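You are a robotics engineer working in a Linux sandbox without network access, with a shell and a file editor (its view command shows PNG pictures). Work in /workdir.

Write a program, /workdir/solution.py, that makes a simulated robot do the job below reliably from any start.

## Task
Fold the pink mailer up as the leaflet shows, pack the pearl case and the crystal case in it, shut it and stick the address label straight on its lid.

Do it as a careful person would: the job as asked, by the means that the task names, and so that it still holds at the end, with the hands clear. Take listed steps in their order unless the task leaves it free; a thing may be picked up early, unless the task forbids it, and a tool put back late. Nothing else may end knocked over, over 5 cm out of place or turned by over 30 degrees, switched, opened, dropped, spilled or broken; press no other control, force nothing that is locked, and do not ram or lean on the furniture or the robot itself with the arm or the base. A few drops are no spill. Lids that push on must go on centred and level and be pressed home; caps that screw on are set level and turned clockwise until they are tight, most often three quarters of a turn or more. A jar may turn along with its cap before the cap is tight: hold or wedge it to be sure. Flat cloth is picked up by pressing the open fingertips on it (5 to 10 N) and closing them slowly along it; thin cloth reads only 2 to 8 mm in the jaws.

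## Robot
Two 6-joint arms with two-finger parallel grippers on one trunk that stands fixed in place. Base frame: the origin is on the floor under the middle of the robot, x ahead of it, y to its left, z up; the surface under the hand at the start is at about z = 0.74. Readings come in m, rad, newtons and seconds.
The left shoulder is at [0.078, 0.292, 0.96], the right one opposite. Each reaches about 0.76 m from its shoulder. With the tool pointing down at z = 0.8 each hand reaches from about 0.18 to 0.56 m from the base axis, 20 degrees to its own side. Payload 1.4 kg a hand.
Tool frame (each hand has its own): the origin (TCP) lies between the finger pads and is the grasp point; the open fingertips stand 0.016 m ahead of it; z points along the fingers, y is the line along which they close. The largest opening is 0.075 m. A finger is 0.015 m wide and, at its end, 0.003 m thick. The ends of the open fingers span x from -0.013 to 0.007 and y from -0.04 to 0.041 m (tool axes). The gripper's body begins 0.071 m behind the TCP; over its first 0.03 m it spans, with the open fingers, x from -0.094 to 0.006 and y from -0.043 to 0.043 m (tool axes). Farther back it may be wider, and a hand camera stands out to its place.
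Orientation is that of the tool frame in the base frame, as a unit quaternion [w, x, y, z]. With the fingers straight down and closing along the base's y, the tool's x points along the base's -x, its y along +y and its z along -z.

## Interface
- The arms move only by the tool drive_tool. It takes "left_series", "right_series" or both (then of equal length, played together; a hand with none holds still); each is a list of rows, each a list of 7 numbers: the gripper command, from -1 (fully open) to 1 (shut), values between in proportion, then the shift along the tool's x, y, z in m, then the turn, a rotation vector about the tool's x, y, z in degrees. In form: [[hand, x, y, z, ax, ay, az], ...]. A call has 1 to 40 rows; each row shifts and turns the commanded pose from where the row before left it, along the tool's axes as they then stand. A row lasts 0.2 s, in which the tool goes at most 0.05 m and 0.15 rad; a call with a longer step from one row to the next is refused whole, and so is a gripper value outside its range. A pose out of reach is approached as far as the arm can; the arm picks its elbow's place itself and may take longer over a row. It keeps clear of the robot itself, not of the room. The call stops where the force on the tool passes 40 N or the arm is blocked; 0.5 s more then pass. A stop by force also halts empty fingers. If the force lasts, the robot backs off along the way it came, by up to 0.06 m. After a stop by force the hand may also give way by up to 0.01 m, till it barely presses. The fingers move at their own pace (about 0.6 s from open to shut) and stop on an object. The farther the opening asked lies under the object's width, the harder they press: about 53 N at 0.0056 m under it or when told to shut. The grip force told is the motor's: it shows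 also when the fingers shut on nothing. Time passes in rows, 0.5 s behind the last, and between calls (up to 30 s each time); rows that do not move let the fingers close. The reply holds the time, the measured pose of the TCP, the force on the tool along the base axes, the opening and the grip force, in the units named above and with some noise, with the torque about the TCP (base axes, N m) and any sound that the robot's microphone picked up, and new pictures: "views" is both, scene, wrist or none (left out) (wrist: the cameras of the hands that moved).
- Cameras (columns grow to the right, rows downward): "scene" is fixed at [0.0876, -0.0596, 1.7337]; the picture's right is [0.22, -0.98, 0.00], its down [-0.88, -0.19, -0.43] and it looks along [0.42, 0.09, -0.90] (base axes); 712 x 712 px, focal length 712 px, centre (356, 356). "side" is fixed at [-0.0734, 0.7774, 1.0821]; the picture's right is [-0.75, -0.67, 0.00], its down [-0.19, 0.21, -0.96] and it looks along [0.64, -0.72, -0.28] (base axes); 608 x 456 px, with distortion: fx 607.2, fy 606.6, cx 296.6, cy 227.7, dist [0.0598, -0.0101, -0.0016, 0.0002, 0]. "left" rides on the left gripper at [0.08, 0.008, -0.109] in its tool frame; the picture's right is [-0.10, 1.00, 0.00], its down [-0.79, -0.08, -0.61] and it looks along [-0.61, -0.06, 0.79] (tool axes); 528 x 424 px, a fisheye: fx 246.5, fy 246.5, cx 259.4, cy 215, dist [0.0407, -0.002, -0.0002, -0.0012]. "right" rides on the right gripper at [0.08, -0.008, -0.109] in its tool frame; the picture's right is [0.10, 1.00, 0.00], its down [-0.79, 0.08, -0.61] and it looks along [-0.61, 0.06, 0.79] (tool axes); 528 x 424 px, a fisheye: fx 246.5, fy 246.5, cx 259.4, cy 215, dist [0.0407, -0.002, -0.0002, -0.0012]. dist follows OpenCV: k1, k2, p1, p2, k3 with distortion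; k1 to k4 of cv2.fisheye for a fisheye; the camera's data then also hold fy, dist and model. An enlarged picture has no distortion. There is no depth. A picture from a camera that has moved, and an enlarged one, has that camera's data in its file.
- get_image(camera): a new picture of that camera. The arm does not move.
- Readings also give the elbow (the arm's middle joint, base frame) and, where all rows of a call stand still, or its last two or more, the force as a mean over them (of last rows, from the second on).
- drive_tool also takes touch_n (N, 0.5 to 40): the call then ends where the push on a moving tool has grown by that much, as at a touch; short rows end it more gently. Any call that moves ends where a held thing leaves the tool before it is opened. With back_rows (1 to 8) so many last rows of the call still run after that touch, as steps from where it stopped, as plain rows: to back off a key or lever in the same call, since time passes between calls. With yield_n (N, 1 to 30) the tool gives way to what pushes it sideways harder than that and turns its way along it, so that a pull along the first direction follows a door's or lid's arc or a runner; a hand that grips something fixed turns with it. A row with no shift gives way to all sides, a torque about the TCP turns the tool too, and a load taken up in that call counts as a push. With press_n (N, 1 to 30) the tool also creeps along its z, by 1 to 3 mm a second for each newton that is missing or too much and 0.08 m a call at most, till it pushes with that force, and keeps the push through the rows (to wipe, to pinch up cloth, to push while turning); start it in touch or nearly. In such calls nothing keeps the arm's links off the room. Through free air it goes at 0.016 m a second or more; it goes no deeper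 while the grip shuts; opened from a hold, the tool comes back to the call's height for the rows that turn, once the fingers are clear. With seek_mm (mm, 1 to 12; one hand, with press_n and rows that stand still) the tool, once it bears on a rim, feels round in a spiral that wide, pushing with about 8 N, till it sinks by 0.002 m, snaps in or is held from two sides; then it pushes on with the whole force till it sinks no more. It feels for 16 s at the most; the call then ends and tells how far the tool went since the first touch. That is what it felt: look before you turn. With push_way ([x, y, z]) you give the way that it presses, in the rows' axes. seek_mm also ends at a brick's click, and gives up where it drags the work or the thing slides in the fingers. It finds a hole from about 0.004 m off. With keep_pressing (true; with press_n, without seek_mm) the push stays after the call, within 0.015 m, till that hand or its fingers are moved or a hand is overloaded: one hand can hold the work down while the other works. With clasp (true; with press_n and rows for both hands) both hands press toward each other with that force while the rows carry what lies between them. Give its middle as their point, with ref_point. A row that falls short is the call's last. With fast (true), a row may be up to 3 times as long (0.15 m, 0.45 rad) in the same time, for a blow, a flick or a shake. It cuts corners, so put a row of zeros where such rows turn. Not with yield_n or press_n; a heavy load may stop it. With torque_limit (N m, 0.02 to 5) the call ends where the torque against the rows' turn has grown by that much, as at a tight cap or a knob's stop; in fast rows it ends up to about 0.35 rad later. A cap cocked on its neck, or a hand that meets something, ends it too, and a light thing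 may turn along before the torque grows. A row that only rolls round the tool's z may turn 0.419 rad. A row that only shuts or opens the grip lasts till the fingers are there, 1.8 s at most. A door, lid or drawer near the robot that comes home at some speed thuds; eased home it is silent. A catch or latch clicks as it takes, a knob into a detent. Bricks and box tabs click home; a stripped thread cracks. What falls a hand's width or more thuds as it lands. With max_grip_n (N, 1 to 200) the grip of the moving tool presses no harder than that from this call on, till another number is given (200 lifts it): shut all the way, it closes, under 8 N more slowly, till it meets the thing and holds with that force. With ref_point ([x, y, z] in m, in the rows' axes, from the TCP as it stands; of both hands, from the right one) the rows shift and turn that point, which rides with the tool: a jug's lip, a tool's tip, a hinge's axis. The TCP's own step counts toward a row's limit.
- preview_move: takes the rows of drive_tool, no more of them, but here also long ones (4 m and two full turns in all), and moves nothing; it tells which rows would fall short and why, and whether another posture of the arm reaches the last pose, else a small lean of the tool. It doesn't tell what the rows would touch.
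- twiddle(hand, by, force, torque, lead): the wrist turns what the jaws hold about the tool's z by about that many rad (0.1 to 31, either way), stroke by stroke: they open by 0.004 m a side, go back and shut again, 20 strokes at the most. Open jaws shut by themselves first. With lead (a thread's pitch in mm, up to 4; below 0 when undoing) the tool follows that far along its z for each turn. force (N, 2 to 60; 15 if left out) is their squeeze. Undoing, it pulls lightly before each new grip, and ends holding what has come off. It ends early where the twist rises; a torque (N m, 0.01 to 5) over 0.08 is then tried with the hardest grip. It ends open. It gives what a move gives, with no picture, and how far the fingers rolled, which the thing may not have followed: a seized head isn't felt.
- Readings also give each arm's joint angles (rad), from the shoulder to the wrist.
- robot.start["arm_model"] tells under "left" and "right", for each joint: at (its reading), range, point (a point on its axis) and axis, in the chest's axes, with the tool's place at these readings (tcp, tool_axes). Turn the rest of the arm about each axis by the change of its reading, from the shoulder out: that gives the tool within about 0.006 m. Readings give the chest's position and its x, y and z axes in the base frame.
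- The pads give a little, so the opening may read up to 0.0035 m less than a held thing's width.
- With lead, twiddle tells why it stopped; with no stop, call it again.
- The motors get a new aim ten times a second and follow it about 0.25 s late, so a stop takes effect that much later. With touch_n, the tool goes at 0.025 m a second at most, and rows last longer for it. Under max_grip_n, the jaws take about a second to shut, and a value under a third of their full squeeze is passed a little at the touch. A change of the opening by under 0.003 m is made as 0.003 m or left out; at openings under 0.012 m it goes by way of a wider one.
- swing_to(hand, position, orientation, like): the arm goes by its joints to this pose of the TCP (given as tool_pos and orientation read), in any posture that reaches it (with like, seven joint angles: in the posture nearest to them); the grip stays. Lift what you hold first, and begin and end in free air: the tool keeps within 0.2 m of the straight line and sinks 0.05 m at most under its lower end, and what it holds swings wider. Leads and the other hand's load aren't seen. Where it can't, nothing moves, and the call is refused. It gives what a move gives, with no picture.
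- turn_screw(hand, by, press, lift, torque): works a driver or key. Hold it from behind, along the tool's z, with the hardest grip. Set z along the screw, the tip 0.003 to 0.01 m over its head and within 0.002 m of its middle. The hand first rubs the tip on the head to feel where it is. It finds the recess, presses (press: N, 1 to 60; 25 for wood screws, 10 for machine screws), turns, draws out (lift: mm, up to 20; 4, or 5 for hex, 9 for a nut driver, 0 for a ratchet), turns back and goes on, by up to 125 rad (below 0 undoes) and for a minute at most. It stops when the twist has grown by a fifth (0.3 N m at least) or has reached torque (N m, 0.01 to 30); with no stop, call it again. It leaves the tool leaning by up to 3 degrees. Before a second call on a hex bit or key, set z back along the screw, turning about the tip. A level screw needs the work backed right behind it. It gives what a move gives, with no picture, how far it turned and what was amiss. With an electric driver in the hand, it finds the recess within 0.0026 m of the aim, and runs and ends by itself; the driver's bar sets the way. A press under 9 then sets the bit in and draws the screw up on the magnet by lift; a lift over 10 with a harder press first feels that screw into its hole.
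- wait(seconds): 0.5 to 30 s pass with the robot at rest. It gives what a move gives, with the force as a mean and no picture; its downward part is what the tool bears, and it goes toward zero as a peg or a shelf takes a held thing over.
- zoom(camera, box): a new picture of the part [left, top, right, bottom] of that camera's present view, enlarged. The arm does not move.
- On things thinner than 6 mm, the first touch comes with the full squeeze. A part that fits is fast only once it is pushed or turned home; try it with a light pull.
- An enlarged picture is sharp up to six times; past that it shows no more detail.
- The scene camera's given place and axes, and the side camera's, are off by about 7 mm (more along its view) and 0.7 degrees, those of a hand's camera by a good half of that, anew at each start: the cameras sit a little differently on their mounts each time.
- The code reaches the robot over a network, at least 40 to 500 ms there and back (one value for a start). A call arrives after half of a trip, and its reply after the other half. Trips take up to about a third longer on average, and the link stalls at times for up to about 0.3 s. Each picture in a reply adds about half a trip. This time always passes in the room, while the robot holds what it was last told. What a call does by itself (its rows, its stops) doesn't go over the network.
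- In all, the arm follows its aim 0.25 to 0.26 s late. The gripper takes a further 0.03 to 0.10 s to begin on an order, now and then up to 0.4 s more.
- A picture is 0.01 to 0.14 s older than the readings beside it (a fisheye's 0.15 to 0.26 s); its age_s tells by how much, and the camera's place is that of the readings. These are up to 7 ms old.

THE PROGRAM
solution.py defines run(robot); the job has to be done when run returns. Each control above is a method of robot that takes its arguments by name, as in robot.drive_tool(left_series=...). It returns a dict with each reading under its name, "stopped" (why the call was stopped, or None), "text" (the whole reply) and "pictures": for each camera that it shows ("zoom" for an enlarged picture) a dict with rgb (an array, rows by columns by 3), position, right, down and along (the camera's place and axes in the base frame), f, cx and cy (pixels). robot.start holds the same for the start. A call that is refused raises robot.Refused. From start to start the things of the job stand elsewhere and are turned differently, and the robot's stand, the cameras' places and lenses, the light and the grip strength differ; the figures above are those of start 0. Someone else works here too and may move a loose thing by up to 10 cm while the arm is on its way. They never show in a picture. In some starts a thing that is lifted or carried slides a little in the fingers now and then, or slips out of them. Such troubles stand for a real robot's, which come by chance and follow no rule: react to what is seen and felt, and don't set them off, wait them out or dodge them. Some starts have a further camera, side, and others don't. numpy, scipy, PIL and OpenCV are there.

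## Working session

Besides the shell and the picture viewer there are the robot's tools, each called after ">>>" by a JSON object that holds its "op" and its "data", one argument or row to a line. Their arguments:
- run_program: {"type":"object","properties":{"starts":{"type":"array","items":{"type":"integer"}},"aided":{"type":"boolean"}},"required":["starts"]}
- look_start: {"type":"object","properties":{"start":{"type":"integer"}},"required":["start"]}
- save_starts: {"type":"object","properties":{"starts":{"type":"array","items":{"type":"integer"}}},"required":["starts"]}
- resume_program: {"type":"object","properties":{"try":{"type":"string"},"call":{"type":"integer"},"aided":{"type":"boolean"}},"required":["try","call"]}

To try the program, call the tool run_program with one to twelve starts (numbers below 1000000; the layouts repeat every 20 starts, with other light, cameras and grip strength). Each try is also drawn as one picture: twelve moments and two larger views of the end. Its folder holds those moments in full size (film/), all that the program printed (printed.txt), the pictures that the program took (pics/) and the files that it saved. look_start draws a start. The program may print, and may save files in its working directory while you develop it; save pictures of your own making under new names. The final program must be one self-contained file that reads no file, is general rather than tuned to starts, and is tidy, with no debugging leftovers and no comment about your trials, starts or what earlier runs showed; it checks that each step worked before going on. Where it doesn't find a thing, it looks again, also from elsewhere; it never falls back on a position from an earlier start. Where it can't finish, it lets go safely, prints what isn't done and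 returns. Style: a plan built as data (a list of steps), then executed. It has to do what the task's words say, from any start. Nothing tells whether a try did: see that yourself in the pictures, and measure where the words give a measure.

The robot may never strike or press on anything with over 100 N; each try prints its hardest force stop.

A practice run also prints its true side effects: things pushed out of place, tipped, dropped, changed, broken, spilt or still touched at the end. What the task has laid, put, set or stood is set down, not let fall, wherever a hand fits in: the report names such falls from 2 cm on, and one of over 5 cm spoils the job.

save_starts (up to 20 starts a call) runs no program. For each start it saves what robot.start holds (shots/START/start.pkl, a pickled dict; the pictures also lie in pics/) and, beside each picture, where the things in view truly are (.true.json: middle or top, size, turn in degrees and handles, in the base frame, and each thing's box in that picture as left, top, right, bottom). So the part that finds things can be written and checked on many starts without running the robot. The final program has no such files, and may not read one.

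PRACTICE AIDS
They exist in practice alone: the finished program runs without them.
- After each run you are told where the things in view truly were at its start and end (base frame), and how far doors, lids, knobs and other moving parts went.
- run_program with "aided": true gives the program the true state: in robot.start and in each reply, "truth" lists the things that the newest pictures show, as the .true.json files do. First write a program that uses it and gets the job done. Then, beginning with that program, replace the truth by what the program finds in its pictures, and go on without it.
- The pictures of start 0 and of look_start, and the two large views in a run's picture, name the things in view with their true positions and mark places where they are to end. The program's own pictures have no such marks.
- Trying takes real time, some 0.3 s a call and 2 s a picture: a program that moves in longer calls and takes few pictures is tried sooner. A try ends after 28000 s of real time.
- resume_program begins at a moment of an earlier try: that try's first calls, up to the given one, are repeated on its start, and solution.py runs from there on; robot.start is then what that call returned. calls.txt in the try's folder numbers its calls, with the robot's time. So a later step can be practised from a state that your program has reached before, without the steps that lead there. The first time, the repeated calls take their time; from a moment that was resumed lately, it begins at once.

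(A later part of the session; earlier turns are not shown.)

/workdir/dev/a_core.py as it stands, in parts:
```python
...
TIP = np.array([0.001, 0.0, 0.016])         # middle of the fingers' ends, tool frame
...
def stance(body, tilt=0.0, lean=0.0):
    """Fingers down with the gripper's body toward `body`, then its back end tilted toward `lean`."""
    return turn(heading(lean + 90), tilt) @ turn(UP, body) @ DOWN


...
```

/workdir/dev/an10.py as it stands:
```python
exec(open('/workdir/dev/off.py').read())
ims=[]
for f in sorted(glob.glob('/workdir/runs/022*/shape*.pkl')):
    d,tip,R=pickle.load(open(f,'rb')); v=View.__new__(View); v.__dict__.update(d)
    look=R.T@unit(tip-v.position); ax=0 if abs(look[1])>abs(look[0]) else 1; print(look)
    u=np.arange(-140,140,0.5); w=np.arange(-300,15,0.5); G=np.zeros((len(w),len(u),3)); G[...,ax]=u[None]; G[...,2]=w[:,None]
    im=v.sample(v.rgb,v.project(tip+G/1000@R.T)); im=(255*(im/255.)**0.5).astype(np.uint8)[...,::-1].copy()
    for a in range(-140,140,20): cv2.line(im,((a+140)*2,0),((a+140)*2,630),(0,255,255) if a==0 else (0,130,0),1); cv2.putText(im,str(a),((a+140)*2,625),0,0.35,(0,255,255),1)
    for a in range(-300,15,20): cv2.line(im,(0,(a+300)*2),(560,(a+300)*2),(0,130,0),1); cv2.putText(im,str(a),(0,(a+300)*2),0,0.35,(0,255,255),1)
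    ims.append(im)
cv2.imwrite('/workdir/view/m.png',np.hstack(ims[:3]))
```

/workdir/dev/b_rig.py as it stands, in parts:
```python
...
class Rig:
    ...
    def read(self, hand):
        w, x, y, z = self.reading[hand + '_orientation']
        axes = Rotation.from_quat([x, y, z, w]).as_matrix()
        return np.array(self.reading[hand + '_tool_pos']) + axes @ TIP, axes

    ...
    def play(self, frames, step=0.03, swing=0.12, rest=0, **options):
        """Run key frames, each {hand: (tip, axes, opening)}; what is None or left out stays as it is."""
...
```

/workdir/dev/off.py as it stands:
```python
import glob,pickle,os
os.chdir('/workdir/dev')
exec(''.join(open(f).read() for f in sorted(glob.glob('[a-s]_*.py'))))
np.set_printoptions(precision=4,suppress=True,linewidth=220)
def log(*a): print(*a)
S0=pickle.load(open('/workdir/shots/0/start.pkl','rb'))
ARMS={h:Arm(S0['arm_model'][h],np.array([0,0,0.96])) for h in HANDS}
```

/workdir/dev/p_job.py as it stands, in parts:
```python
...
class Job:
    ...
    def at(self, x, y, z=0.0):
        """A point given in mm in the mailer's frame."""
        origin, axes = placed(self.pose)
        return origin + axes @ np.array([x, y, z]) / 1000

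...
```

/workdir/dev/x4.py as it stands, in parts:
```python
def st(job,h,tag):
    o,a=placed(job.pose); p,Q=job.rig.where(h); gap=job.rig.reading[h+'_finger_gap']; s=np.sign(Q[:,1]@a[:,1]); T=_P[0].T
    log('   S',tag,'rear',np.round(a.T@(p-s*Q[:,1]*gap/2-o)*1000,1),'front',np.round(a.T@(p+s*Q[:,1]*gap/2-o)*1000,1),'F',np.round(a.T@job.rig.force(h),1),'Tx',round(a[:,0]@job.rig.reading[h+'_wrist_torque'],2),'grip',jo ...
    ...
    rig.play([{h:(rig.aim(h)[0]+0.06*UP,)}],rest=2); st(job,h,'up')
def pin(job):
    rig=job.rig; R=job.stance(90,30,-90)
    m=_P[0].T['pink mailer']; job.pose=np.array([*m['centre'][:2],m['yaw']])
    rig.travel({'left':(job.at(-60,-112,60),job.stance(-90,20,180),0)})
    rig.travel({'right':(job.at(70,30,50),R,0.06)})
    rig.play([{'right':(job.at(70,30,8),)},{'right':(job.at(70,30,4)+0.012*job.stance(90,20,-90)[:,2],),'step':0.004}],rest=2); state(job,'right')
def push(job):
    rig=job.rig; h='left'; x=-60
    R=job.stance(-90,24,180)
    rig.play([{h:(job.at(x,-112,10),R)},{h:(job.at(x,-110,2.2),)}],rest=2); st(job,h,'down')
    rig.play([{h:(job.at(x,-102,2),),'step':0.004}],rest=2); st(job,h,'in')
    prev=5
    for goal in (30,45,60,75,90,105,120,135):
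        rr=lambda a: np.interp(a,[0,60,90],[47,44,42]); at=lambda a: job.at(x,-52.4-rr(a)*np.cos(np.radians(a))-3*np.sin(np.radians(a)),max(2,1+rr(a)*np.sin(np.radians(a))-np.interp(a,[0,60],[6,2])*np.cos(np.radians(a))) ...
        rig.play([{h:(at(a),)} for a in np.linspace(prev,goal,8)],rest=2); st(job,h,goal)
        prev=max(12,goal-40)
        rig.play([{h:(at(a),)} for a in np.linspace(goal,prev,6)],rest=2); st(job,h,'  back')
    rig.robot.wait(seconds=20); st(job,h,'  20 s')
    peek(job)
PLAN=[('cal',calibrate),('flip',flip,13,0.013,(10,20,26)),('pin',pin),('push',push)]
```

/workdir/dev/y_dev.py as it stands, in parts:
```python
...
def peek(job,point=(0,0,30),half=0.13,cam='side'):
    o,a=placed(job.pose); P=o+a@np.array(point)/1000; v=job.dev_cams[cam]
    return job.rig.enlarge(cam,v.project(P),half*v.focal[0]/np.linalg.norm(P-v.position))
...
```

>>> {"op": "resume_program", "data": {
  "try": "012_start15",
  "call": 49
}}

```text
start 15: the program ran to its end; ended at 104 s after 11 calls; force stops 0; side effects: none; picture: runs/023_start15/film.png
truly, at the start (base frame, m): pink mailer middle [0.354, 0.019, 0.741], turned -81.0 degrees; pearl case middle [0.572, 0.284, 0.748], turned 77.0 degrees; pink mailer inside top [0.358, 0.019, 0.742], turned -81.0 degrees; crystal case middle [0.456, 0.288, 0.748], turned 117.0 degrees; address label middle [0.562, -0.215, 0.815], turned -54.0 degrees; pink mailer right front ear middle [0.294, -0.104, 0.741], turned to -0.0 degrees (shut 90.0, open 0.0); pink mailer right outer wall middle [0.372, -0.1, 0.741], turned to -0.0 degrees (shut 90.0, open 0.0); pink mailer right wall top middle [0.377, -0.129, 0.741], turned to 0.0 degrees (shut 90.0, open 0.0); pink mailer right inner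 wall middle [0.382, -0.158, 0.741], turned to 0.0 degrees (shut 90.0, open 0.0); pink mailer front wall middle [0.276, 0.006, 0.741], turned to 0.0 degrees (shut 90.0, open 0.0); pink mailer right back ear middle [0.448, -0.08, 0.741], turned to 0.0 degrees (shut 90.0, open 0.0); pink mailer back wall middle [0.433, 0.031, 0.741], turned to -0.0 degrees (shut 90.0, open 0.0); pink mailer left inner wall middle [0.327, 0.196, 0.741], turned to 0.0 degrees (shut 90.0, open 0.0); pink mailer left wall top middle [0.331, 0.166, 0.741], turned to 0.0 degrees (shut 90.0, open 0.0); pink mailer left outer wall middle [0.336, 0.137, 0.741], turned to -0.0 degrees (shut 90.0, open 0.0); pink mailer right lid wing middle [0.527, -0.058, 0.741], turned to 0.0 degrees (shut 90.0, open 0.0)
truly, at the end (base frame, m): pink mailer middle [0.354, 0.019, 0.741], turned -81.0 degrees; pearl case middle [0.572, 0.284, 0.748], turned 77.0 degrees; pink mailer inside top [0.358, 0.019, 0.742], turned -81.0 degrees; crystal case middle [0.456, 0.288, 0.748], turned 117.0 degrees; address label middle [0.562, -0.215, 0.815], turned -54.0 degrees; pink mailer right inner wall middle [0.382, -0.158, 0.741], turned to 0.0 degrees (shut 90.0, open 0.0); pink mailer right front ear middle [0.294, -0.104, 0.741], turned to -0.0 degrees (shut 90.0, open 0.0); pink mailer right wall top middle [0.377, -0.129, 0.741], turned to 0.0 degrees (shut 90.0, open 0.0); pink mailer right outer wall middle [0.372, -0.1, 0.741], turned to -0.0 degrees (shut 90.0, open 0.0); pink mailer right back ear middle [0.448, -0.08, 0.741], turned to 0.0 degrees (shut 90.0, open 0.0); pink mailer front wall middle [0.276, 0.006, 0.741], turned to 0.0 degrees (shut 90.0, open 0.0); pink mailer back wall middle [0.433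, 0.031, 0.741], turned to -0.0 degrees (shut 90.0, open 0.0); pink mailer right lid wing middle [0.527, -0.058, 0.741], turned to 0.0 degrees (shut 90.0, open 0.0); label feeder middle [0.596, -0.189, 0.777], turned -54.0 degrees; pink mailer left front ear middle [0.26, 0.117, 0.741], turned to -0.0 degrees (shut 90.0, open 0.0); pink mailer lid middle [0.51, 0.043, 0.741], turned to -0.0 degrees (shut 90.0, open 0.0)
truly, parts that move: pink mailer right front ear turns from 90 (shut) to 0 (open) degrees: -0 at the start, -0 to -0 on the way, -0 at the end; pink mailer right outer wall turns from 90 (shut) to 0 (open) degrees: -0 at the start, -0 to -0 on the way, -0 at the end; pink mailer right wall top turns from 90 (shut) to 0 (open) degrees: 0 at the start, 0 to 0 on the way, 0 at the end; pink mailer right inner wall turns from 90 (shut) to 0 (open) degrees: 0 at the start, 0 to 0 on the way, 0 at the end; pink mailer front wall turns from 90 (shut) to 0 (open) degrees: 0 at the start, 0 to 0 on the way, 0 at the end; pink mailer right back ear turns from 90 (shut) to 0 (open) degrees: 0 at the start, 0 to 0 on the way, 0 at the end; pink mailer back wall turns from 90 (shut) to 0 (open) degrees: -0 at the start, -0 to -0 on the way, -0 at the end; pink mailer left inner wall turns from 90 (shut) to 0 (open) degrees: 0 at the start, 0 to 0 on the way, 0 at the end
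```

```bash
cd /workdir/dev && W=700 ./lg; sed -i 's/022/023/' an10.py; python3 an10.py
```

```text
/workdir/runs/023_start15
[49] === step 1 shape
[60] right hand would fall short: row 2, 3, 4 (row 2: the arm would meet the robot's body; short by 0.161 m and 0.0 rad; no clear posture reaches the last pose from here)
[60] {'stopped': None, 'right hand would fall short': "row 2, 3, 4 (row 2: the arm would meet the robot's body; short by 0.161 m and 0.0 rad; no clear posture reaches the last pose from here)", 'pictures': {}}
[60]    T end None 
[ 0.0022 -0.9998  0.0176]
[0.9999 0.0024 0.0157]
[0.9999 0.0013 0.0164]
[-0.9998 -0.004   0.0197]
```

View /workdir/view/m.png

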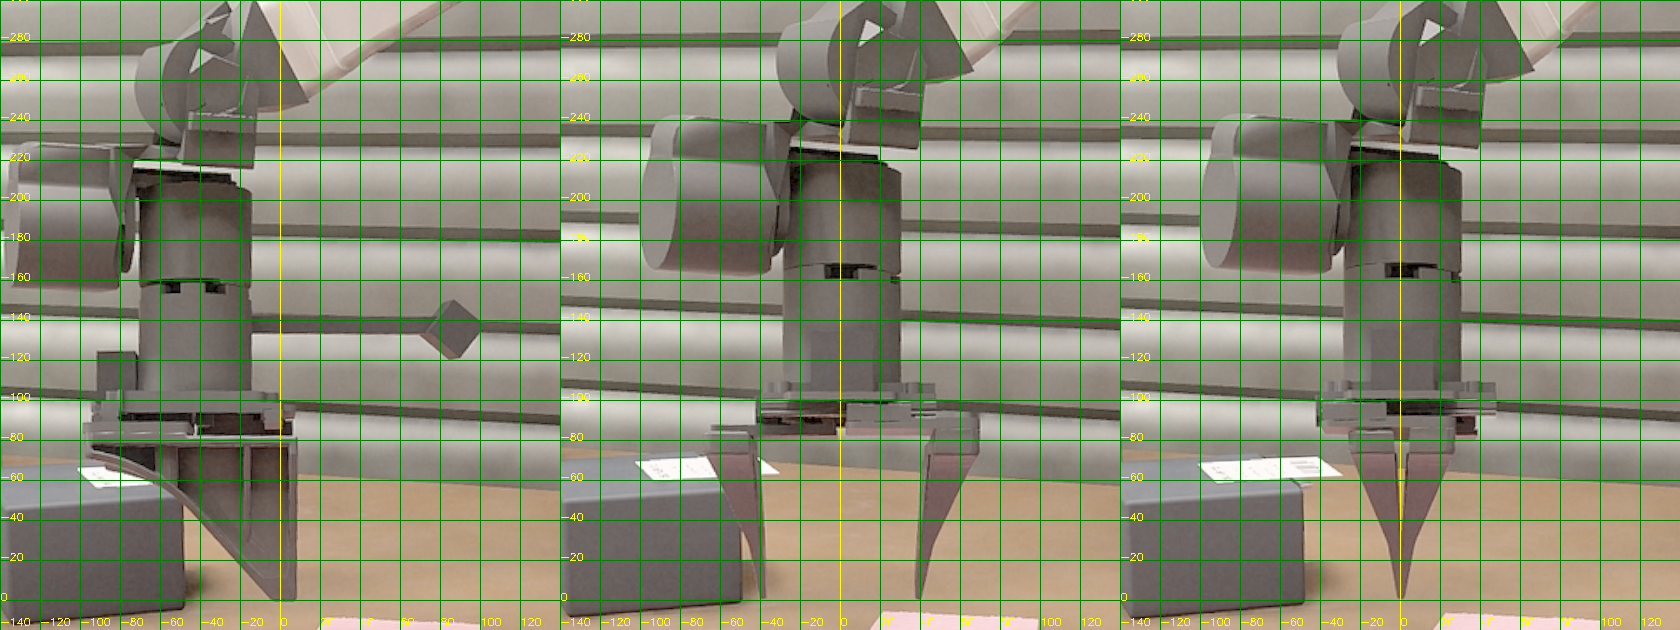

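```bash
cd /workdir/dev
python3 - <<'E'
s=open('x4.py').read()
s=s.replace("(job.at(-60,-112,60),job.stance(-90,20,180),0)","(job.at(-60,-112,45)+OFF(job),job.stance(-90,24,180),0.075)")
s=s.replace("def pin(job):","def OFF(job):\n    y=job.stance(-90,24,180)[:,1]; return y*np.sign(y[2])*0.0375\ndef pin(job):")
a=s.index('def push'); t=s[a:].replace("job.at(","A(").replace("rig=job.rig; h='left'; x=-60","rig=job.rig; h='left'; x=-60; A=lambda *p: job.at(*p)+OFF(job)")
open('x4.py','w').write(s[:a]+t)
E
./bld -r 020 2 x4.py; ./dry
```

```text
resume: try 020_start15 call 58
built 41806
job.pose=np.array([*m['centre'][:2],m['yaw']])
      ~~~~~~~^^^^^^^^^^^^^^^
KeyError: 'pink mailer'

Traceback (most recent call last):
  File "solution.py", line 659, in run
    log('=== step',i,name); fn(job,*args); truth('end'); dump(job,i+1)
                            ~~^^^^^^^^^^^
  File "solution.py", line 682, in pin
    m=_P[0].T['pink mailer']; job.pose=np.array([*m['centre'][:2],m['yaw']])
      ~~~~~~~^^^^^^^^^^^^^^^
KeyError: 'pink mailer'
```

>>> {"op": "resume_program", "data": {
  "try": "020_start15",
  "call": 58,
  "aided": true
}}

```text
start 15: the program ran to its end; ended at 178 s after 23 calls; force stops 0; side effects: parcel is still touched; parcel back is still touched; picture: runs/024_start15/film.png
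truly, at the start (base frame, m): pink mailer middle [0.354, 0.019, 0.741], turned -81.0 degrees; pearl case middle [0.572, 0.284, 0.748], turned 77.0 degrees; pink mailer inside top [0.358, 0.019, 0.742], turned -81.0 degrees; crystal case middle [0.456, 0.288, 0.748], turned 117.0 degrees; address label middle [0.562, -0.215, 0.815], turned -54.0 degrees; pink mailer right front ear middle [0.294, -0.104, 0.741], turned to -0.0 degrees (shut 90.0, open 0.0); pink mailer right outer wall middle [0.372, -0.1, 0.741], turned to -0.0 degrees (shut 90.0, open 0.0); pink mailer right wall top middle [0.377, -0.129, 0.741], turned to 0.0 degrees (shut 90.0, open 0.0); pink mailer right inner wall middle [0.382, -0.158, 0.741], turned to 0.0 degrees (shut 90.0, open 0.0); pink mailer front wall middle [0.276, 0.006, 0.741], turned to 0.0 degrees (shut 90.0, open 0.0); pink mailer right back ear middle [0.448, -0.08, 0.741], turned to 0.0 degrees (shut 90.0, open 0.0); pink mailer back wall middle [0.433, 0.031, 0.741], turned to -0.0 degrees (shut 90.0, open 0.0); pink mailer left inner wall middle [0.327, 0.196, 0.741], turned to 0.0 degrees (shut 90.0, open 0.0); pink mailer left wall top middle [0.331, 0.166, 0.741], turned to 0.0 degrees (shut 90.0, open 0.0); pink mailer left outer wall middle [0.336, 0.137, 0.741], turned to -0.0 degrees (shut 90.0, open 0.0); pink mailer right lid wing middle [0.527, -0.058, 0.741], turned to 0.0 degrees (shut 90.0, open 0.0)
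truly, at the end (base frame, m): pink mailer middle [0.35, 0.023, 0.741], turned -82.0 degrees; pearl case middle [0.572, 0.284, 0.748], turned 77.0 degrees; pink mailer inside top [0.354, 0.023, 0.742], turned -82.0 degrees; crystal case middle [0.456, 0.288, 0.748], turned 117.0 degrees; address label middle [0.562, -0.215, 0.815], turned -54.0 degrees; pink mailer right outer wall middle [0.367, -0.096, 0.741], turned to 0.1 degrees (shut 90.0, open 0.0); pink mailer right back ear middle [0.443, -0.077, 0.741], turned to 0.1 degrees (shut 90.0, open 0.0); pink mailer right wall top middle [0.371, -0.126, 0.741], turned to -0.0 degrees (shut 90.0, open 0.0); pink mailer back wall middle [0.429, 0.034, 0.741], turned to 0.0 degrees (shut 90.0, open 0.0); pink mailer left outer wall middle [0.333, 0.141, 0.741], turned to 0.0 degrees (shut 90.0, open 0.0); pink mailer front wall middle [0.272, 0.011, 0.745], turned to 7.4 degrees (shut 90.0, open 0.0); pink mailer left front ear middle [0.257, 0.122, 0.745], turned to 0.0 degrees (shut 90.0, open 0.0); pink mailer right inner wall middle [0.375, -0.155, 0.741], turned to -0.0 degrees (shut 90.0, open 0.0); pink mailer right front ear middle [0.289, -0.099, 0.745], turned to 0.0 degrees (shut 90.0, open 0.0); pink mailer left wall top middle [0.329, 0.171, 0.741], turned to -0.0 degrees (shut 90.0, open 0.0); pink mailer right lid wing middle [0.521, -0.056, 0.741], turned to 0.1 degrees (shut 90.0, open 0.0)
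truly, parts that move: pink mailer right front ear turns from 90 (shut) to 0 (open) degrees: -0 at the start, -0 to -0 on the way, 0 at the end; pink mailer right outer wall turns from 90 (shut) to 0 (open) degrees: -0 at the start, -0 to 0.2 on the way, 0.1 at the end; pink mailer right wall top turns from 90 (shut) to 0 (open) degrees: 0 at the start, 0 to 0 on the way, -0 at the end; pink mailer right inner wall turns from 90 (shut) to 0 (open) degrees: 0 at the start, 0 to 0 on the way, -0 at the end; pink mailer front wall turns from 90 (shut) to 0 (open) degrees: 0 at the start, 0 to 21 on the way, 7.4 at the end; pink mailer right back ear turns from 90 (shut) to 0 (open) degrees: 0 at the start, 0 to 0.1 on the way, 0.1 at the end; pink mailer back wall turns from 90 (shut) to 0 (open) degrees: -0 at the start, -0 to -0 on the way, 0 at the end; pink mailer left inner wall turns from 90 (shut) to 0 (open) degrees: 0 at the start, 0 to 0 on the way, -0 at the end
```

```bash
cd /workdir/dev && ./lg | cut -c1-200
```

```text
/workdir/runs/024_start15
[58] === step 2 pin
[61]    S  right at [68.4 29.   1.6] aim [65.9 30.  -7.3] F [ 6.7 -3.1 22.2] gap 0.0601
[61]    T end ([0.348, 0.019, 0.741], -81.0, 0) fw=9
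[61] === step 3 push
[62]    S down rear [ -60.2 -111.1    2. ] front [-60.3 -42.5  32.2] F [-0.6 -0.7  1.3] Tx 0.02 grip 0.1 8.9 [0.348, 0.019, 0.741] 0
[63]    S in rear [ -59.6 -103.3    2.3] front [-59.8 -34.7  32.5] F [-0.3  0.1 -0.2] Tx 0.0 grip 0.0 8.9 [0.348, 0.019, 0.741] 0
[64]    S 30 rear [-61.1 -98.4  17.2] front [-61.3 -29.3  46.3] F [-0.5 -0.8 -2.2] Tx -0.0 grip 0.0 21.0 [0.349, 0.02, 0.741] 0
[65]    S   back rear [ -60.2 -101.1    5.4] front [-60.1 -32.2  34.8] F [-0.1 -1.5  0.4] Tx -0.05 grip 0.2 11.1 [0.349, 0.02, 0.741] 0
[66]    S 45 rear [-60.2 -87.4  29. ] front [-60.2 -18.8  58.9] F [ 0.1 -0.5  0.3] Tx -0.03 grip 0.0 9.5 [0.35, 0.021, 0.741] 0
[67]    S   back rear [-60.3 -98.6   6.4] front [-60.  -30.1  36.7] F [0.2 0.6 0.8] Tx -0.05 grip 0.1 3.8 [0.35, 0.021, 0.741] 0
[68]    S 60 rear [-58.3 -78.   37.2] front [-58.5  -9.7  67.9] F [ 0.  -1.2  0.3] Tx 0.01 grip 0.0 7.3 [0.35, 0.021, 0.741] 0
[69]    S   back rear [-59.6 -96.5  13.3] front [-59.3 -28.   43.7] F [0.2 0.2 0.2] Tx 0.02 grip 0.0 7.3 [0.35, 0.021, 0.741] 0
[70]    S 75 rear [-60.1 -67.2  40.5] front [-60.3   1.1  71.2] F [-0.   0.5 -0.9] Tx -0.01 grip 0.1 7.3 [0.35, 0.021, 0.741] 0
[71]    S   back rear [-59.8 -91.8  23.4] front [-59.6 -23.3  53.6] F [-0.1 -1.   0.2] Tx -0.01 grip 0.1 7.3 [0.35, 0.021, 0.741] 0
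[72]    S 90 rear [-60.4 -55.2  42.1] front [-60.5  13.1  72.7] F [-0.9  0.   0.7] Tx 0.01 grip 0.2 7.3 [0.35, 0.021, 0.741] 0
[73]    S   back rear [-59.8 -84.2  32.9] front [-59.7 -15.7  63.3] F [ 0.2 -0.1  0.5] Tx -0.05 grip 0.1 7.3 [0.35, 0.021, 0.741] 0
[74]    S 105 rear [-60.3 -45.3  41.8] front [-60.5  23.2  72.1] F [-1.  -0.  -0.4] Tx 0.03 grip 0.1 7.3 [0.35, 0.022, 0.741] 0
[75]    S   back rear [-60.5 -74.3  38.3] front [-60.2  -5.7  68.4] F [0.6 0.7 0. ] Tx -0.02 grip 0.1 7.4 [0.35, 0.022, 0.741] 0
[76]    S 120 rear [-60.5 -36.5  39. ] front [-60.4  32.   69.4] F [-1.8 -4.2  3.7] Tx 0.41 grip 0.1 7.4 [0.35, 0.022, 0.741] 0
[77]    S   back rear [-59.8 -63.6  40.7] front [-59.9   4.9  71.2] F [-0.2  0.  -0.4] Tx 0.03 grip 0.1 7.4 [0.35, 0.022, 0.741] 0
[78]    S 135 rear [-63.4 -26.1  34. ] front [-63.7  42.2  64.7] F [-4.4 -3.9  5.7] Tx 0.27 grip 0.0 7.4 [0.35, 0.022, 0.741] 0
[79]    S   back rear [-60.2 -51.8  41.5] front [-60.   16.6  72. ] F [0.4 0.6 0.7] Tx -0.01 grip 0.2 7.4 [0.35, 0.022, 0.741] 0
[80]    S   20 s rear [-60.2 -51.8  41.5] front [-60.   16.6  72. ] F [0.4 0.6 0.7] Tx -0.01 grip 0.2 7.4 [0.35, 0.023, 0.741] 0
[81]    T end ([0.35, 0.023, 0.741], -82.0, 0) fw=7
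```

```bash
cd /workdir/dev && python3 - <<'E'
s=open('x4.py').read()
a=s.index('def push')
s=s[:a]+'''def push(job):
    rig=job.rig; h='left'; x=-60; A=lambda *p: job.at(*p)+OFF(job)
    R=job.stance(-90,24,180)
    rig.play([{h:(A(x,-112,10),R)},{h:(A(x,-110,2.2),)}],rest=2); st(job,h,'down')
    rig.play([{h:(A(x,-96,2.5),),'step':0.004}],rest=2); st(job,h,'in')
    rig.play([{h:(A(x,-88,9),),'step':0.004}],rest=2); st(job,h,'up')
    prev=(-88,9)
    for goal in ((-80,12),(-70,15),(-60,20),(-50,30),(-40,36),(-30,34),(-22,26)):
        rig.play([{h:(A(x,*goal),),'step':0.008}],rest=2); st(job,h,goal)
        rig.play([{h:(A(x,goal[0]-22,goal[1]+2),),'step':0.008}],rest=2); st(job,h,'  back')
    rig.robot.wait(seconds=20); st(job,h,'  20 s')
    peek(job)
PLAN=[('cal',calibrate),('flip',flip,13,0.013,(10,20,26)),('pin',pin),('push',push)]
'''
s=s.replace("job.at(70,30","job.at(75,45").replace("0.012*job.stance(90,20,-90)","0.012*job.stance(90,8,-90)")
open('x4.py','w').write(s)
E
./bld -r 020 2 x4.py
```

```text
resume: try 020_start15 call 58
built 41655
```

>>> {"op": "resume_program", "data": {
  "try": "020_start15",
  "call": 58,
  "aided": true
}}

```text
start 15: the program ran to its end; ended at 165 s after 22 calls; force stops 0; side effects: parcel is still touched; parcel back is still touched; picture: runs/025_start15/film.png
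truly, at the start (base frame, m): pink mailer middle [0.354, 0.019, 0.741], turned -81.0 degrees; pearl case middle [0.572, 0.284, 0.748], turned 77.0 degrees; pink mailer inside top [0.358, 0.019, 0.742], turned -81.0 degrees; crystal case middle [0.456, 0.288, 0.748], turned 117.0 degrees; address label middle [0.562, -0.215, 0.815], turned -54.0 degrees; pink mailer right front ear middle [0.294, -0.104, 0.741], turned to -0.0 degrees (shut 90.0, open 0.0); pink mailer right outer wall middle [0.372, -0.1, 0.741], turned to -0.0 degrees (shut 90.0, open 0.0); pink mailer right wall top middle [0.377, -0.129, 0.741], turned to 0.0 degrees (shut 90.0, open 0.0); pink mailer right inner wall middle [0.382, -0.158, 0.741], turned to 0.0 degrees (shut 90.0, open 0.0); pink mailer front wall middle [0.276, 0.006, 0.741], turned to 0.0 degrees (shut 90.0, open 0.0); pink mailer right back ear middle [0.448, -0.08, 0.741], turned to 0.0 degrees (shut 90.0, open 0.0); pink mailer back wall middle [0.433, 0.031, 0.741], turned to -0.0 degrees (shut 90.0, open 0.0); pink mailer left inner wall middle [0.327, 0.196, 0.741], turned to 0.0 degrees (shut 90.0, open 0.0); pink mailer left wall top middle [0.331, 0.166, 0.741], turned to 0.0 degrees (shut 90.0, open 0.0); pink mailer left outer wall middle [0.336, 0.137, 0.741], turned to -0.0 degrees (shut 90.0, open 0.0); pink mailer right lid wing middle [0.527, -0.058, 0.741], turned to 0.0 degrees (shut 90.0, open 0.0)
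truly, at the end (base frame, m): pink mailer middle [0.352, 0.023, 0.741], turned -83.0 degrees; pearl case middle [0.572, 0.284, 0.748], turned 77.0 degrees; pink mailer inside top [0.356, 0.024, 0.742], turned -83.0 degrees; crystal case middle [0.456, 0.288, 0.748], turned 117.0 degrees; address label middle [0.562, -0.215, 0.815], turned -54.0 degrees; pink mailer right back ear middle [0.443, -0.079, 0.741], turned to 0.1 degrees (shut 90.0, open 0.0); pink mailer right outer wall middle [0.366, -0.095, 0.741], turned to 0.1 degrees (shut 90.0, open 0.0); pink mailer right wall top middle [0.37, -0.125, 0.741], turned to -0.0 degrees (shut 90.0, open 0.0); pink mailer left outer wall middle [0.338, 0.142, 0.741], turned to 0.1 degrees (shut 90.0, open 0.0); pink mailer back wall middle [0.431, 0.033, 0.741], turned to 0.0 degrees (shut 90.0, open 0.0); pink mailer left front ear middle [0.262, 0.125, 0.746], turned to 0.0 degrees (shut 90.0, open 0.0); pink mailer front wall middle [0.274, 0.014, 0.746], turned to 11.2 degrees (shut 90.0, open 0.0); pink mailer right inner wall middle [0.373, -0.155, 0.741], turned to -0.0 degrees (shut 90.0, open 0.0); pink mailer left wall top middle [0.334, 0.172, 0.741], turned to -0.0 degrees (shut 90.0, open 0.0); pink mailer right lid wing middle [0.522, -0.059, 0.741], turned to 0.1 degrees (shut 90.0, open 0.0); pink mailer right front ear middle [0.288, -0.097, 0.746], turned to 0.0 degrees (shut 90.0, open 0.0)
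truly, parts that move: pink mailer right front ear turns from 90 (shut) to 0 (open) degrees: -0 at the start, -0 to -0 on the way, 0 at the end; pink mailer right outer wall turns from 90 (shut) to 0 (open) degrees: -0 at the start, -0 to 0.2 on the way, 0.1 at the end; pink mailer right wall top turns from 90 (shut) to 0 (open) degrees: 0 at the start, 0 to 0 on the way, -0 at the end; pink mailer right inner wall turns from 90 (shut) to 0 (open) degrees: 0 at the start, 0 to 0 on the way, -0 at the end; pink mailer front wall turns from 90 (shut) to 0 (open) degrees: 0 at the start, 0 to 17.3 on the way, 11.2 at the end; pink mailer right back ear turns from 90 (shut) to 0 (open) degrees: 0 at the start, 0 to 0.1 on the way, 0.1 at the end; pink mailer back wall turns from 90 (shut) to 0 (open) degrees: -0 at the start, -0 to -0 on the way, 0 at the end; pink mailer left inner wall turns from 90 (shut) to 0 (open) degrees: 0 at the start, 0 to 0 on the way, -0 at the end
```

```bash
cd /workdir/dev && ./lg | cut -c1-200
```

```text
/workdir/runs/025_start15
[58] === step 2 pin
[61]    S  right at [73.9 43.8  1.6] aim [73.3 45.  -7.9] F [ 5.8 -3.  20.1] gap 0.0598
[61]    T end ([0.348, 0.019, 0.741], -81.0, 0) fw=9
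[61] === step 3 push
[62]    S down rear [ -60.2 -111.2    2.4] front [-60.3 -42.6  32.6] F [-0.2 -0.7  1.3] Tx 0.01 grip 0.1 8.9 [0.348, 0.019, 0.741] 0
[63]    S in rear [ -60.7 -100.6    1.8] front [-61.  -31.6  30.8] F [-1.  -2.1 -0.9] Tx -0.02 grip 0.1 9.4 [0.348, 0.019, 0.741] 0
[64]    S up rear [-62.9 -97.4   5.9] front [-62.7 -27.9  33.6] F [ 0.  -3.  -0.9] Tx -0.05 grip 0.0 13.7 [0.349, 0.02, 0.741] 0
[65]    S (-80, 12) rear [-66.8 -91.9   9.4] front [-66.2 -22.   36.2] F [-2.1 -2.7 -1.1] Tx -0.03 grip 0.1 17.3 [0.352, 0.022, 0.741] 0
[66]    S   back rear [ -60.9 -104.4   14.5] front [-60.5 -35.7  44.2] F [ 0.8  0.3 -0.1] Tx -0.02 grip 0.1 11.3 [0.352, 0.022, 0.741] 0
[67]    S (-70, 15) rear [-61.1 -70.7  16.2] front [-61.1  -2.3  46.6] F [-0.8 -0.9  1.4] Tx 0.03 grip 0.1 11.3 [0.352, 0.022, 0.741] 0
[68]    S   back rear [-59.6 -94.2  17.1] front [-59.4 -25.6  47.2] F [ 0.6  0.9 -1.2] Tx 0.02 grip 0.2 11.3 [0.352, 0.022, 0.741] 0
[69]    S (-60, 20) rear [-61.6 -63.7  21.6] front [-60.9   4.6  51.6] F [-2.9 -7.6  6.2] Tx 0.79 grip 0.1 11.3 [0.352, 0.023, 0.741] 0
[70]    S   back rear [-59.8 -83.4  21.3] front [-59.7 -14.8  51.5] F [ 0.2 -0.  -0.5] Tx -0.02 grip 0.1 11.3 [0.352, 0.023, 0.741] 0
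[71]    S (-50, 30) rear [-60.  -51.8  29.7] front [-59.8  16.7  60. ] F [-1.2 -3.5  1.4] Tx 0.25 grip 0.0 11.3 [0.352, 0.023, 0.741] 0
[72]    S   back rear [-59.3 -72.5  30.7] front [-59.2  -3.9  60.8] F [ 0.7  0.4 -0.5] Tx 0.03 grip 0.0 11.3 [0.352, 0.023, 0.741] 0
[73]    S (-40, 36) rear [-59.5 -41.   35.7] front [-59.7  27.5  66. ] F [-1.5 -1.2  0.1] Tx 0.01 grip 0.2 11.3 [0.352, 0.023, 0.741] 0
[74]    S   back rear [-58.9 -62.7  36.6] front [-58.8   5.8  66.7] F [ 0.8 -0.4  0.2] Tx -0.02 grip 0.0 11.3 [0.352, 0.023, 0.741] 0
[75]    S (-30, 34) rear [-59.8 -31.4  33.7] front [-60.2  36.9  64.4] F [-0.5  0.3  0.1] Tx -0.01 grip 0.2 11.3 [0.352, 0.023, 0.741] 0
[76]    S   back rear [-60.  -53.1  34.9] front [-60.3  15.4  65.4] F [ 0.6  0.7 -0.4] Tx 0.03 grip 0.1 11.3 [0.352, 0.023, 0.741] 0
[77]    S (-22, 26) rear [-62.5 -24.   26.6] front [-62.9  44.3  57.2] F [-0.7 -1.4  0.5] Tx 0.04 grip 0.0 11.2 [0.352, 0.023, 0.741] 0
[78]    S   back rear [-60.9 -44.2  27.6] front [-61.3  24.1  58.3] F [0.2 0.9 0.3] Tx -0.04 grip 0.0 11.2 [0.352, 0.023, 0.741] 0
[79]    S   20 s rear [-60.9 -44.2  27.6] front [-61.3  24.1  58.3] F [0.2 0.9 0.3] Tx -0.04 grip 0.0 11.2 [0.352, 0.023, 0.741] 0
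[80]    T end ([0.352, 0.023, 0.741], -83.0, 0) fw=11
```

```bash
cd /workdir; ls; ls dev; wc -l dev/*.py; cat dev/bld dev/dry dev/lg dev/mont
```

```text
dev
pics
runs
shots
solution.py
start0
view
a_core.py
an1.py
an10.py
an2.py
an3.py
an4.py
an5.py
an6.py
an7.py
an8.py
an9.py
b_rig.py
bld
c_flat.py
cal.pkl
d_cal.py
dry
e1.py
e2.py
e3.py
e4.py
lg
lib0.py
mk
mont
off.py
p_job.py
rect.py
s15.pkl
t_beam.py
t_find.py
t_kin.py
t_reach.py
t_tip.py
vis0.py
x1.py
x2.py
x3.py
x4.py
x5.py
y_dev.py
  216 dev/a_core.py
   44 dev/an1.py
   11 dev/an10.py
   26 dev/an2.py
   28 dev/an3.py
   16 dev/an4.py
   45 dev/an5.py
   66 dev/an6.py
    5 dev/an7.py
   26 dev/an8.py
   22 dev/an9.py
  108 dev/b_rig.py
  130 dev/c_flat.py
  131 dev/d_cal.py
   22 dev/e1.py
   15 dev/e2.py
   38 dev/e3.py
   13 dev/e4.py
   92 dev/lib0.py
    7 dev/off.py
   20 dev/p_job.py
   19 dev/rect.py
   15 dev/t_beam.py
    6 dev/t_find.py
    9 dev/t_kin.py
    4 dev/t_reach.py
    8 dev/t_tip.py
   84 dev/vis0.py
   15 dev/x1.py
   27 dev/x2.py
   29 dev/x3.py
   36 dev/x4.py
   16 dev/x5.py
   57 dev/y_dev.py
 1406 total
#!/usr/bin/env python3
"""bld [-r RUN STEP] [-s STOP] extra.py ... : build dev solution from parts ([a-x]_*.py) + extras; prints the resume call"""
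import sys,glob,os,pickle,base64,zlib,py_compile,re
os.chdir('/workdir/dev'); a=sys.argv[1:]; res='None'; stop=99
while a and a[0] in('-r','-s'):
    if a[0]=='-r':
        run=glob.glob('/workdir/runs/'+a[1]+'*')[0]; raw=open(f'{run}/ck_{int(a[2]):02d}.pkl','rb').read(); res=repr(base64.b64encode(zlib.compress(raw)).decode())
        print('resume: try',os.path.basename(run),'call',pickle.loads(raw)[2]); a=a[3:]
    else: stop=int(a[1]); a=a[2:]
parts=[f for f in sorted(glob.glob('[a-s]_*.py'))]
src=''.join(open(f).read() for f in parts+['y_dev.py']+a)+f'\nSTOP={stop}\nRESUME={res}\n'
compile(src,'solution.py','exec'); open('/workdir/solution.py','w').write(src); print('built',len(src))
#!/usr/bin/env python3
"""dry [layout]: run solution.py (built with -r) against a mock robot that tracks perfectly"""
import sys,os,pickle,copy,json,glob,numpy as np,zlib,base64
from scipy.spatial.transform import Rotation as Ro
os.makedirs('/tmp/dry',exist_ok=True); os.chdir('/tmp/dry'); os.system('rm -f /tmp/dry/*')
G={'__name__':'sol'}; exec(compile(open('/workdir/solution.py').read(),'solution.py','exec'),G)
L=int(sys.argv[1]) if len(sys.argv)>1 else 15
S=pickle.load(open(f'/workdir/shots/{L}/start.pkl','rb'))
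class M:
    class Refused(Exception): pass
    def __init__(s):
        s.start=dict(S); s.r={k:v for k,v in S.items() if k!='pictures'}
        if G['RESUME']: s.r.update(pickle.loads(zlib.decompress(base64.b64decode(G['RESUME'])))[0]['rig']['reading'])
        s.r.setdefault('truth',[])
    def rep(s,**k): return dict(s.r,text='',stopped=None,**k)
    def drive_tool(s,**k):
        for h in('left','right'):
            if h+'_series' not in k: continue
            w,x,y,z=s.r[h+'_orientation']; R=Ro.from_quat([x,y,z,w]).as_matrix(); p=np.array(s.r[h+'_tool_pos'])
            assert len(k[h+'_series'])<=40
            for row in k[h+'_series']:
                assert np.linalg.norm(row[1:4])<=0.05 and np.linalg.norm(row[4:])<=8.59,row
                p=p+R@row[1:4]; R=R@Ro.from_rotvec(row[4:],degrees=True).as_matrix()
            x,y,z,w=Ro.from_matrix(R).as_quat(); s.r[h+'_orientation']=[w,x,y,z]; s.r[h+'_tool_pos']=list(p); s.r[h+'_finger_gap']=(1-row[0])*0.0375
        return s.rep(pictures={})
    def get_image(s,camera): return s.rep(pictures={camera:S['pictures'][camera]})
    def zoom(s,camera,box): return s.rep(pictures={'zoom':S['pictures'][camera]})
    def wait(s,seconds): return s.rep()
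    def preview_move(s,**k): return s.rep()
G['DRY']=True
G['run'](M()); t=open('log.txt').read(); print(t[t.index('Traceback'):][-900:] if 'Traceback' in t else 'dry ok'); 
#!/bin/bash
# lg [RUN] : print log of newest (or named) run
d=$( [ -n "$1" ] && ls -d /workdir/runs/$1* | head -1 || ls -dt /workdir/runs/* | head -1); echo $d; cut -c1-${W:-230} $d/log.txt
#!/usr/bin/env python3
"""mont RUN cols size n1 n2 ... : montage of pictures by call number (RUN '-' = newest) -> view/m.png"""
import sys,glob,cv2,numpy as np,os
run=sys.argv[1]
run=sorted(glob.glob('/workdir/runs/*'),key=os.path.getmtime)[-1] if run=='-' else glob.glob('/workdir/runs/'+run+'*')[0]
cols,size=int(sys.argv[2]),int(sys.argv[3]); fs=[]
for a in sys.argv[4:]:
    fs+=sorted(glob.glob(f'{run}/pics/{int(a):03d}_*.png') if a.isdigit() else (glob.glob(f'{run}/pics/*{a}*.png') or glob.glob(f'{run}/{a}*.png') or glob.glob(f'{run}/{a}*.jpg')))
ims=[]
for f in fs:
    im=cv2.imread(f); k=size/im.shape[1]; im=cv2.resize(im,None,fx=k,fy=k,interpolation=cv2.INTER_AREA)
    im=im[:,:size]
    cv2.putText(im,os.path.basename(f)[:-4],(3,14),0,0.45,(0,255,255),1); ims.append(im)
rows=[]
for i in range(0,len(ims),cols):
    r=ims[i:i+cols]; H=max(x.shape[0] for x in r); R=np.zeros((H,size*cols,3),np.uint8)
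    for j,x in enumerate(r): R[:x.shape[0],j*size:j*size+x.shape[1]]=x
    rows.append(R)
cv2.imwrite('/workdir/view/m.png',np.vstack(rows)); print(run,len(ims))
```

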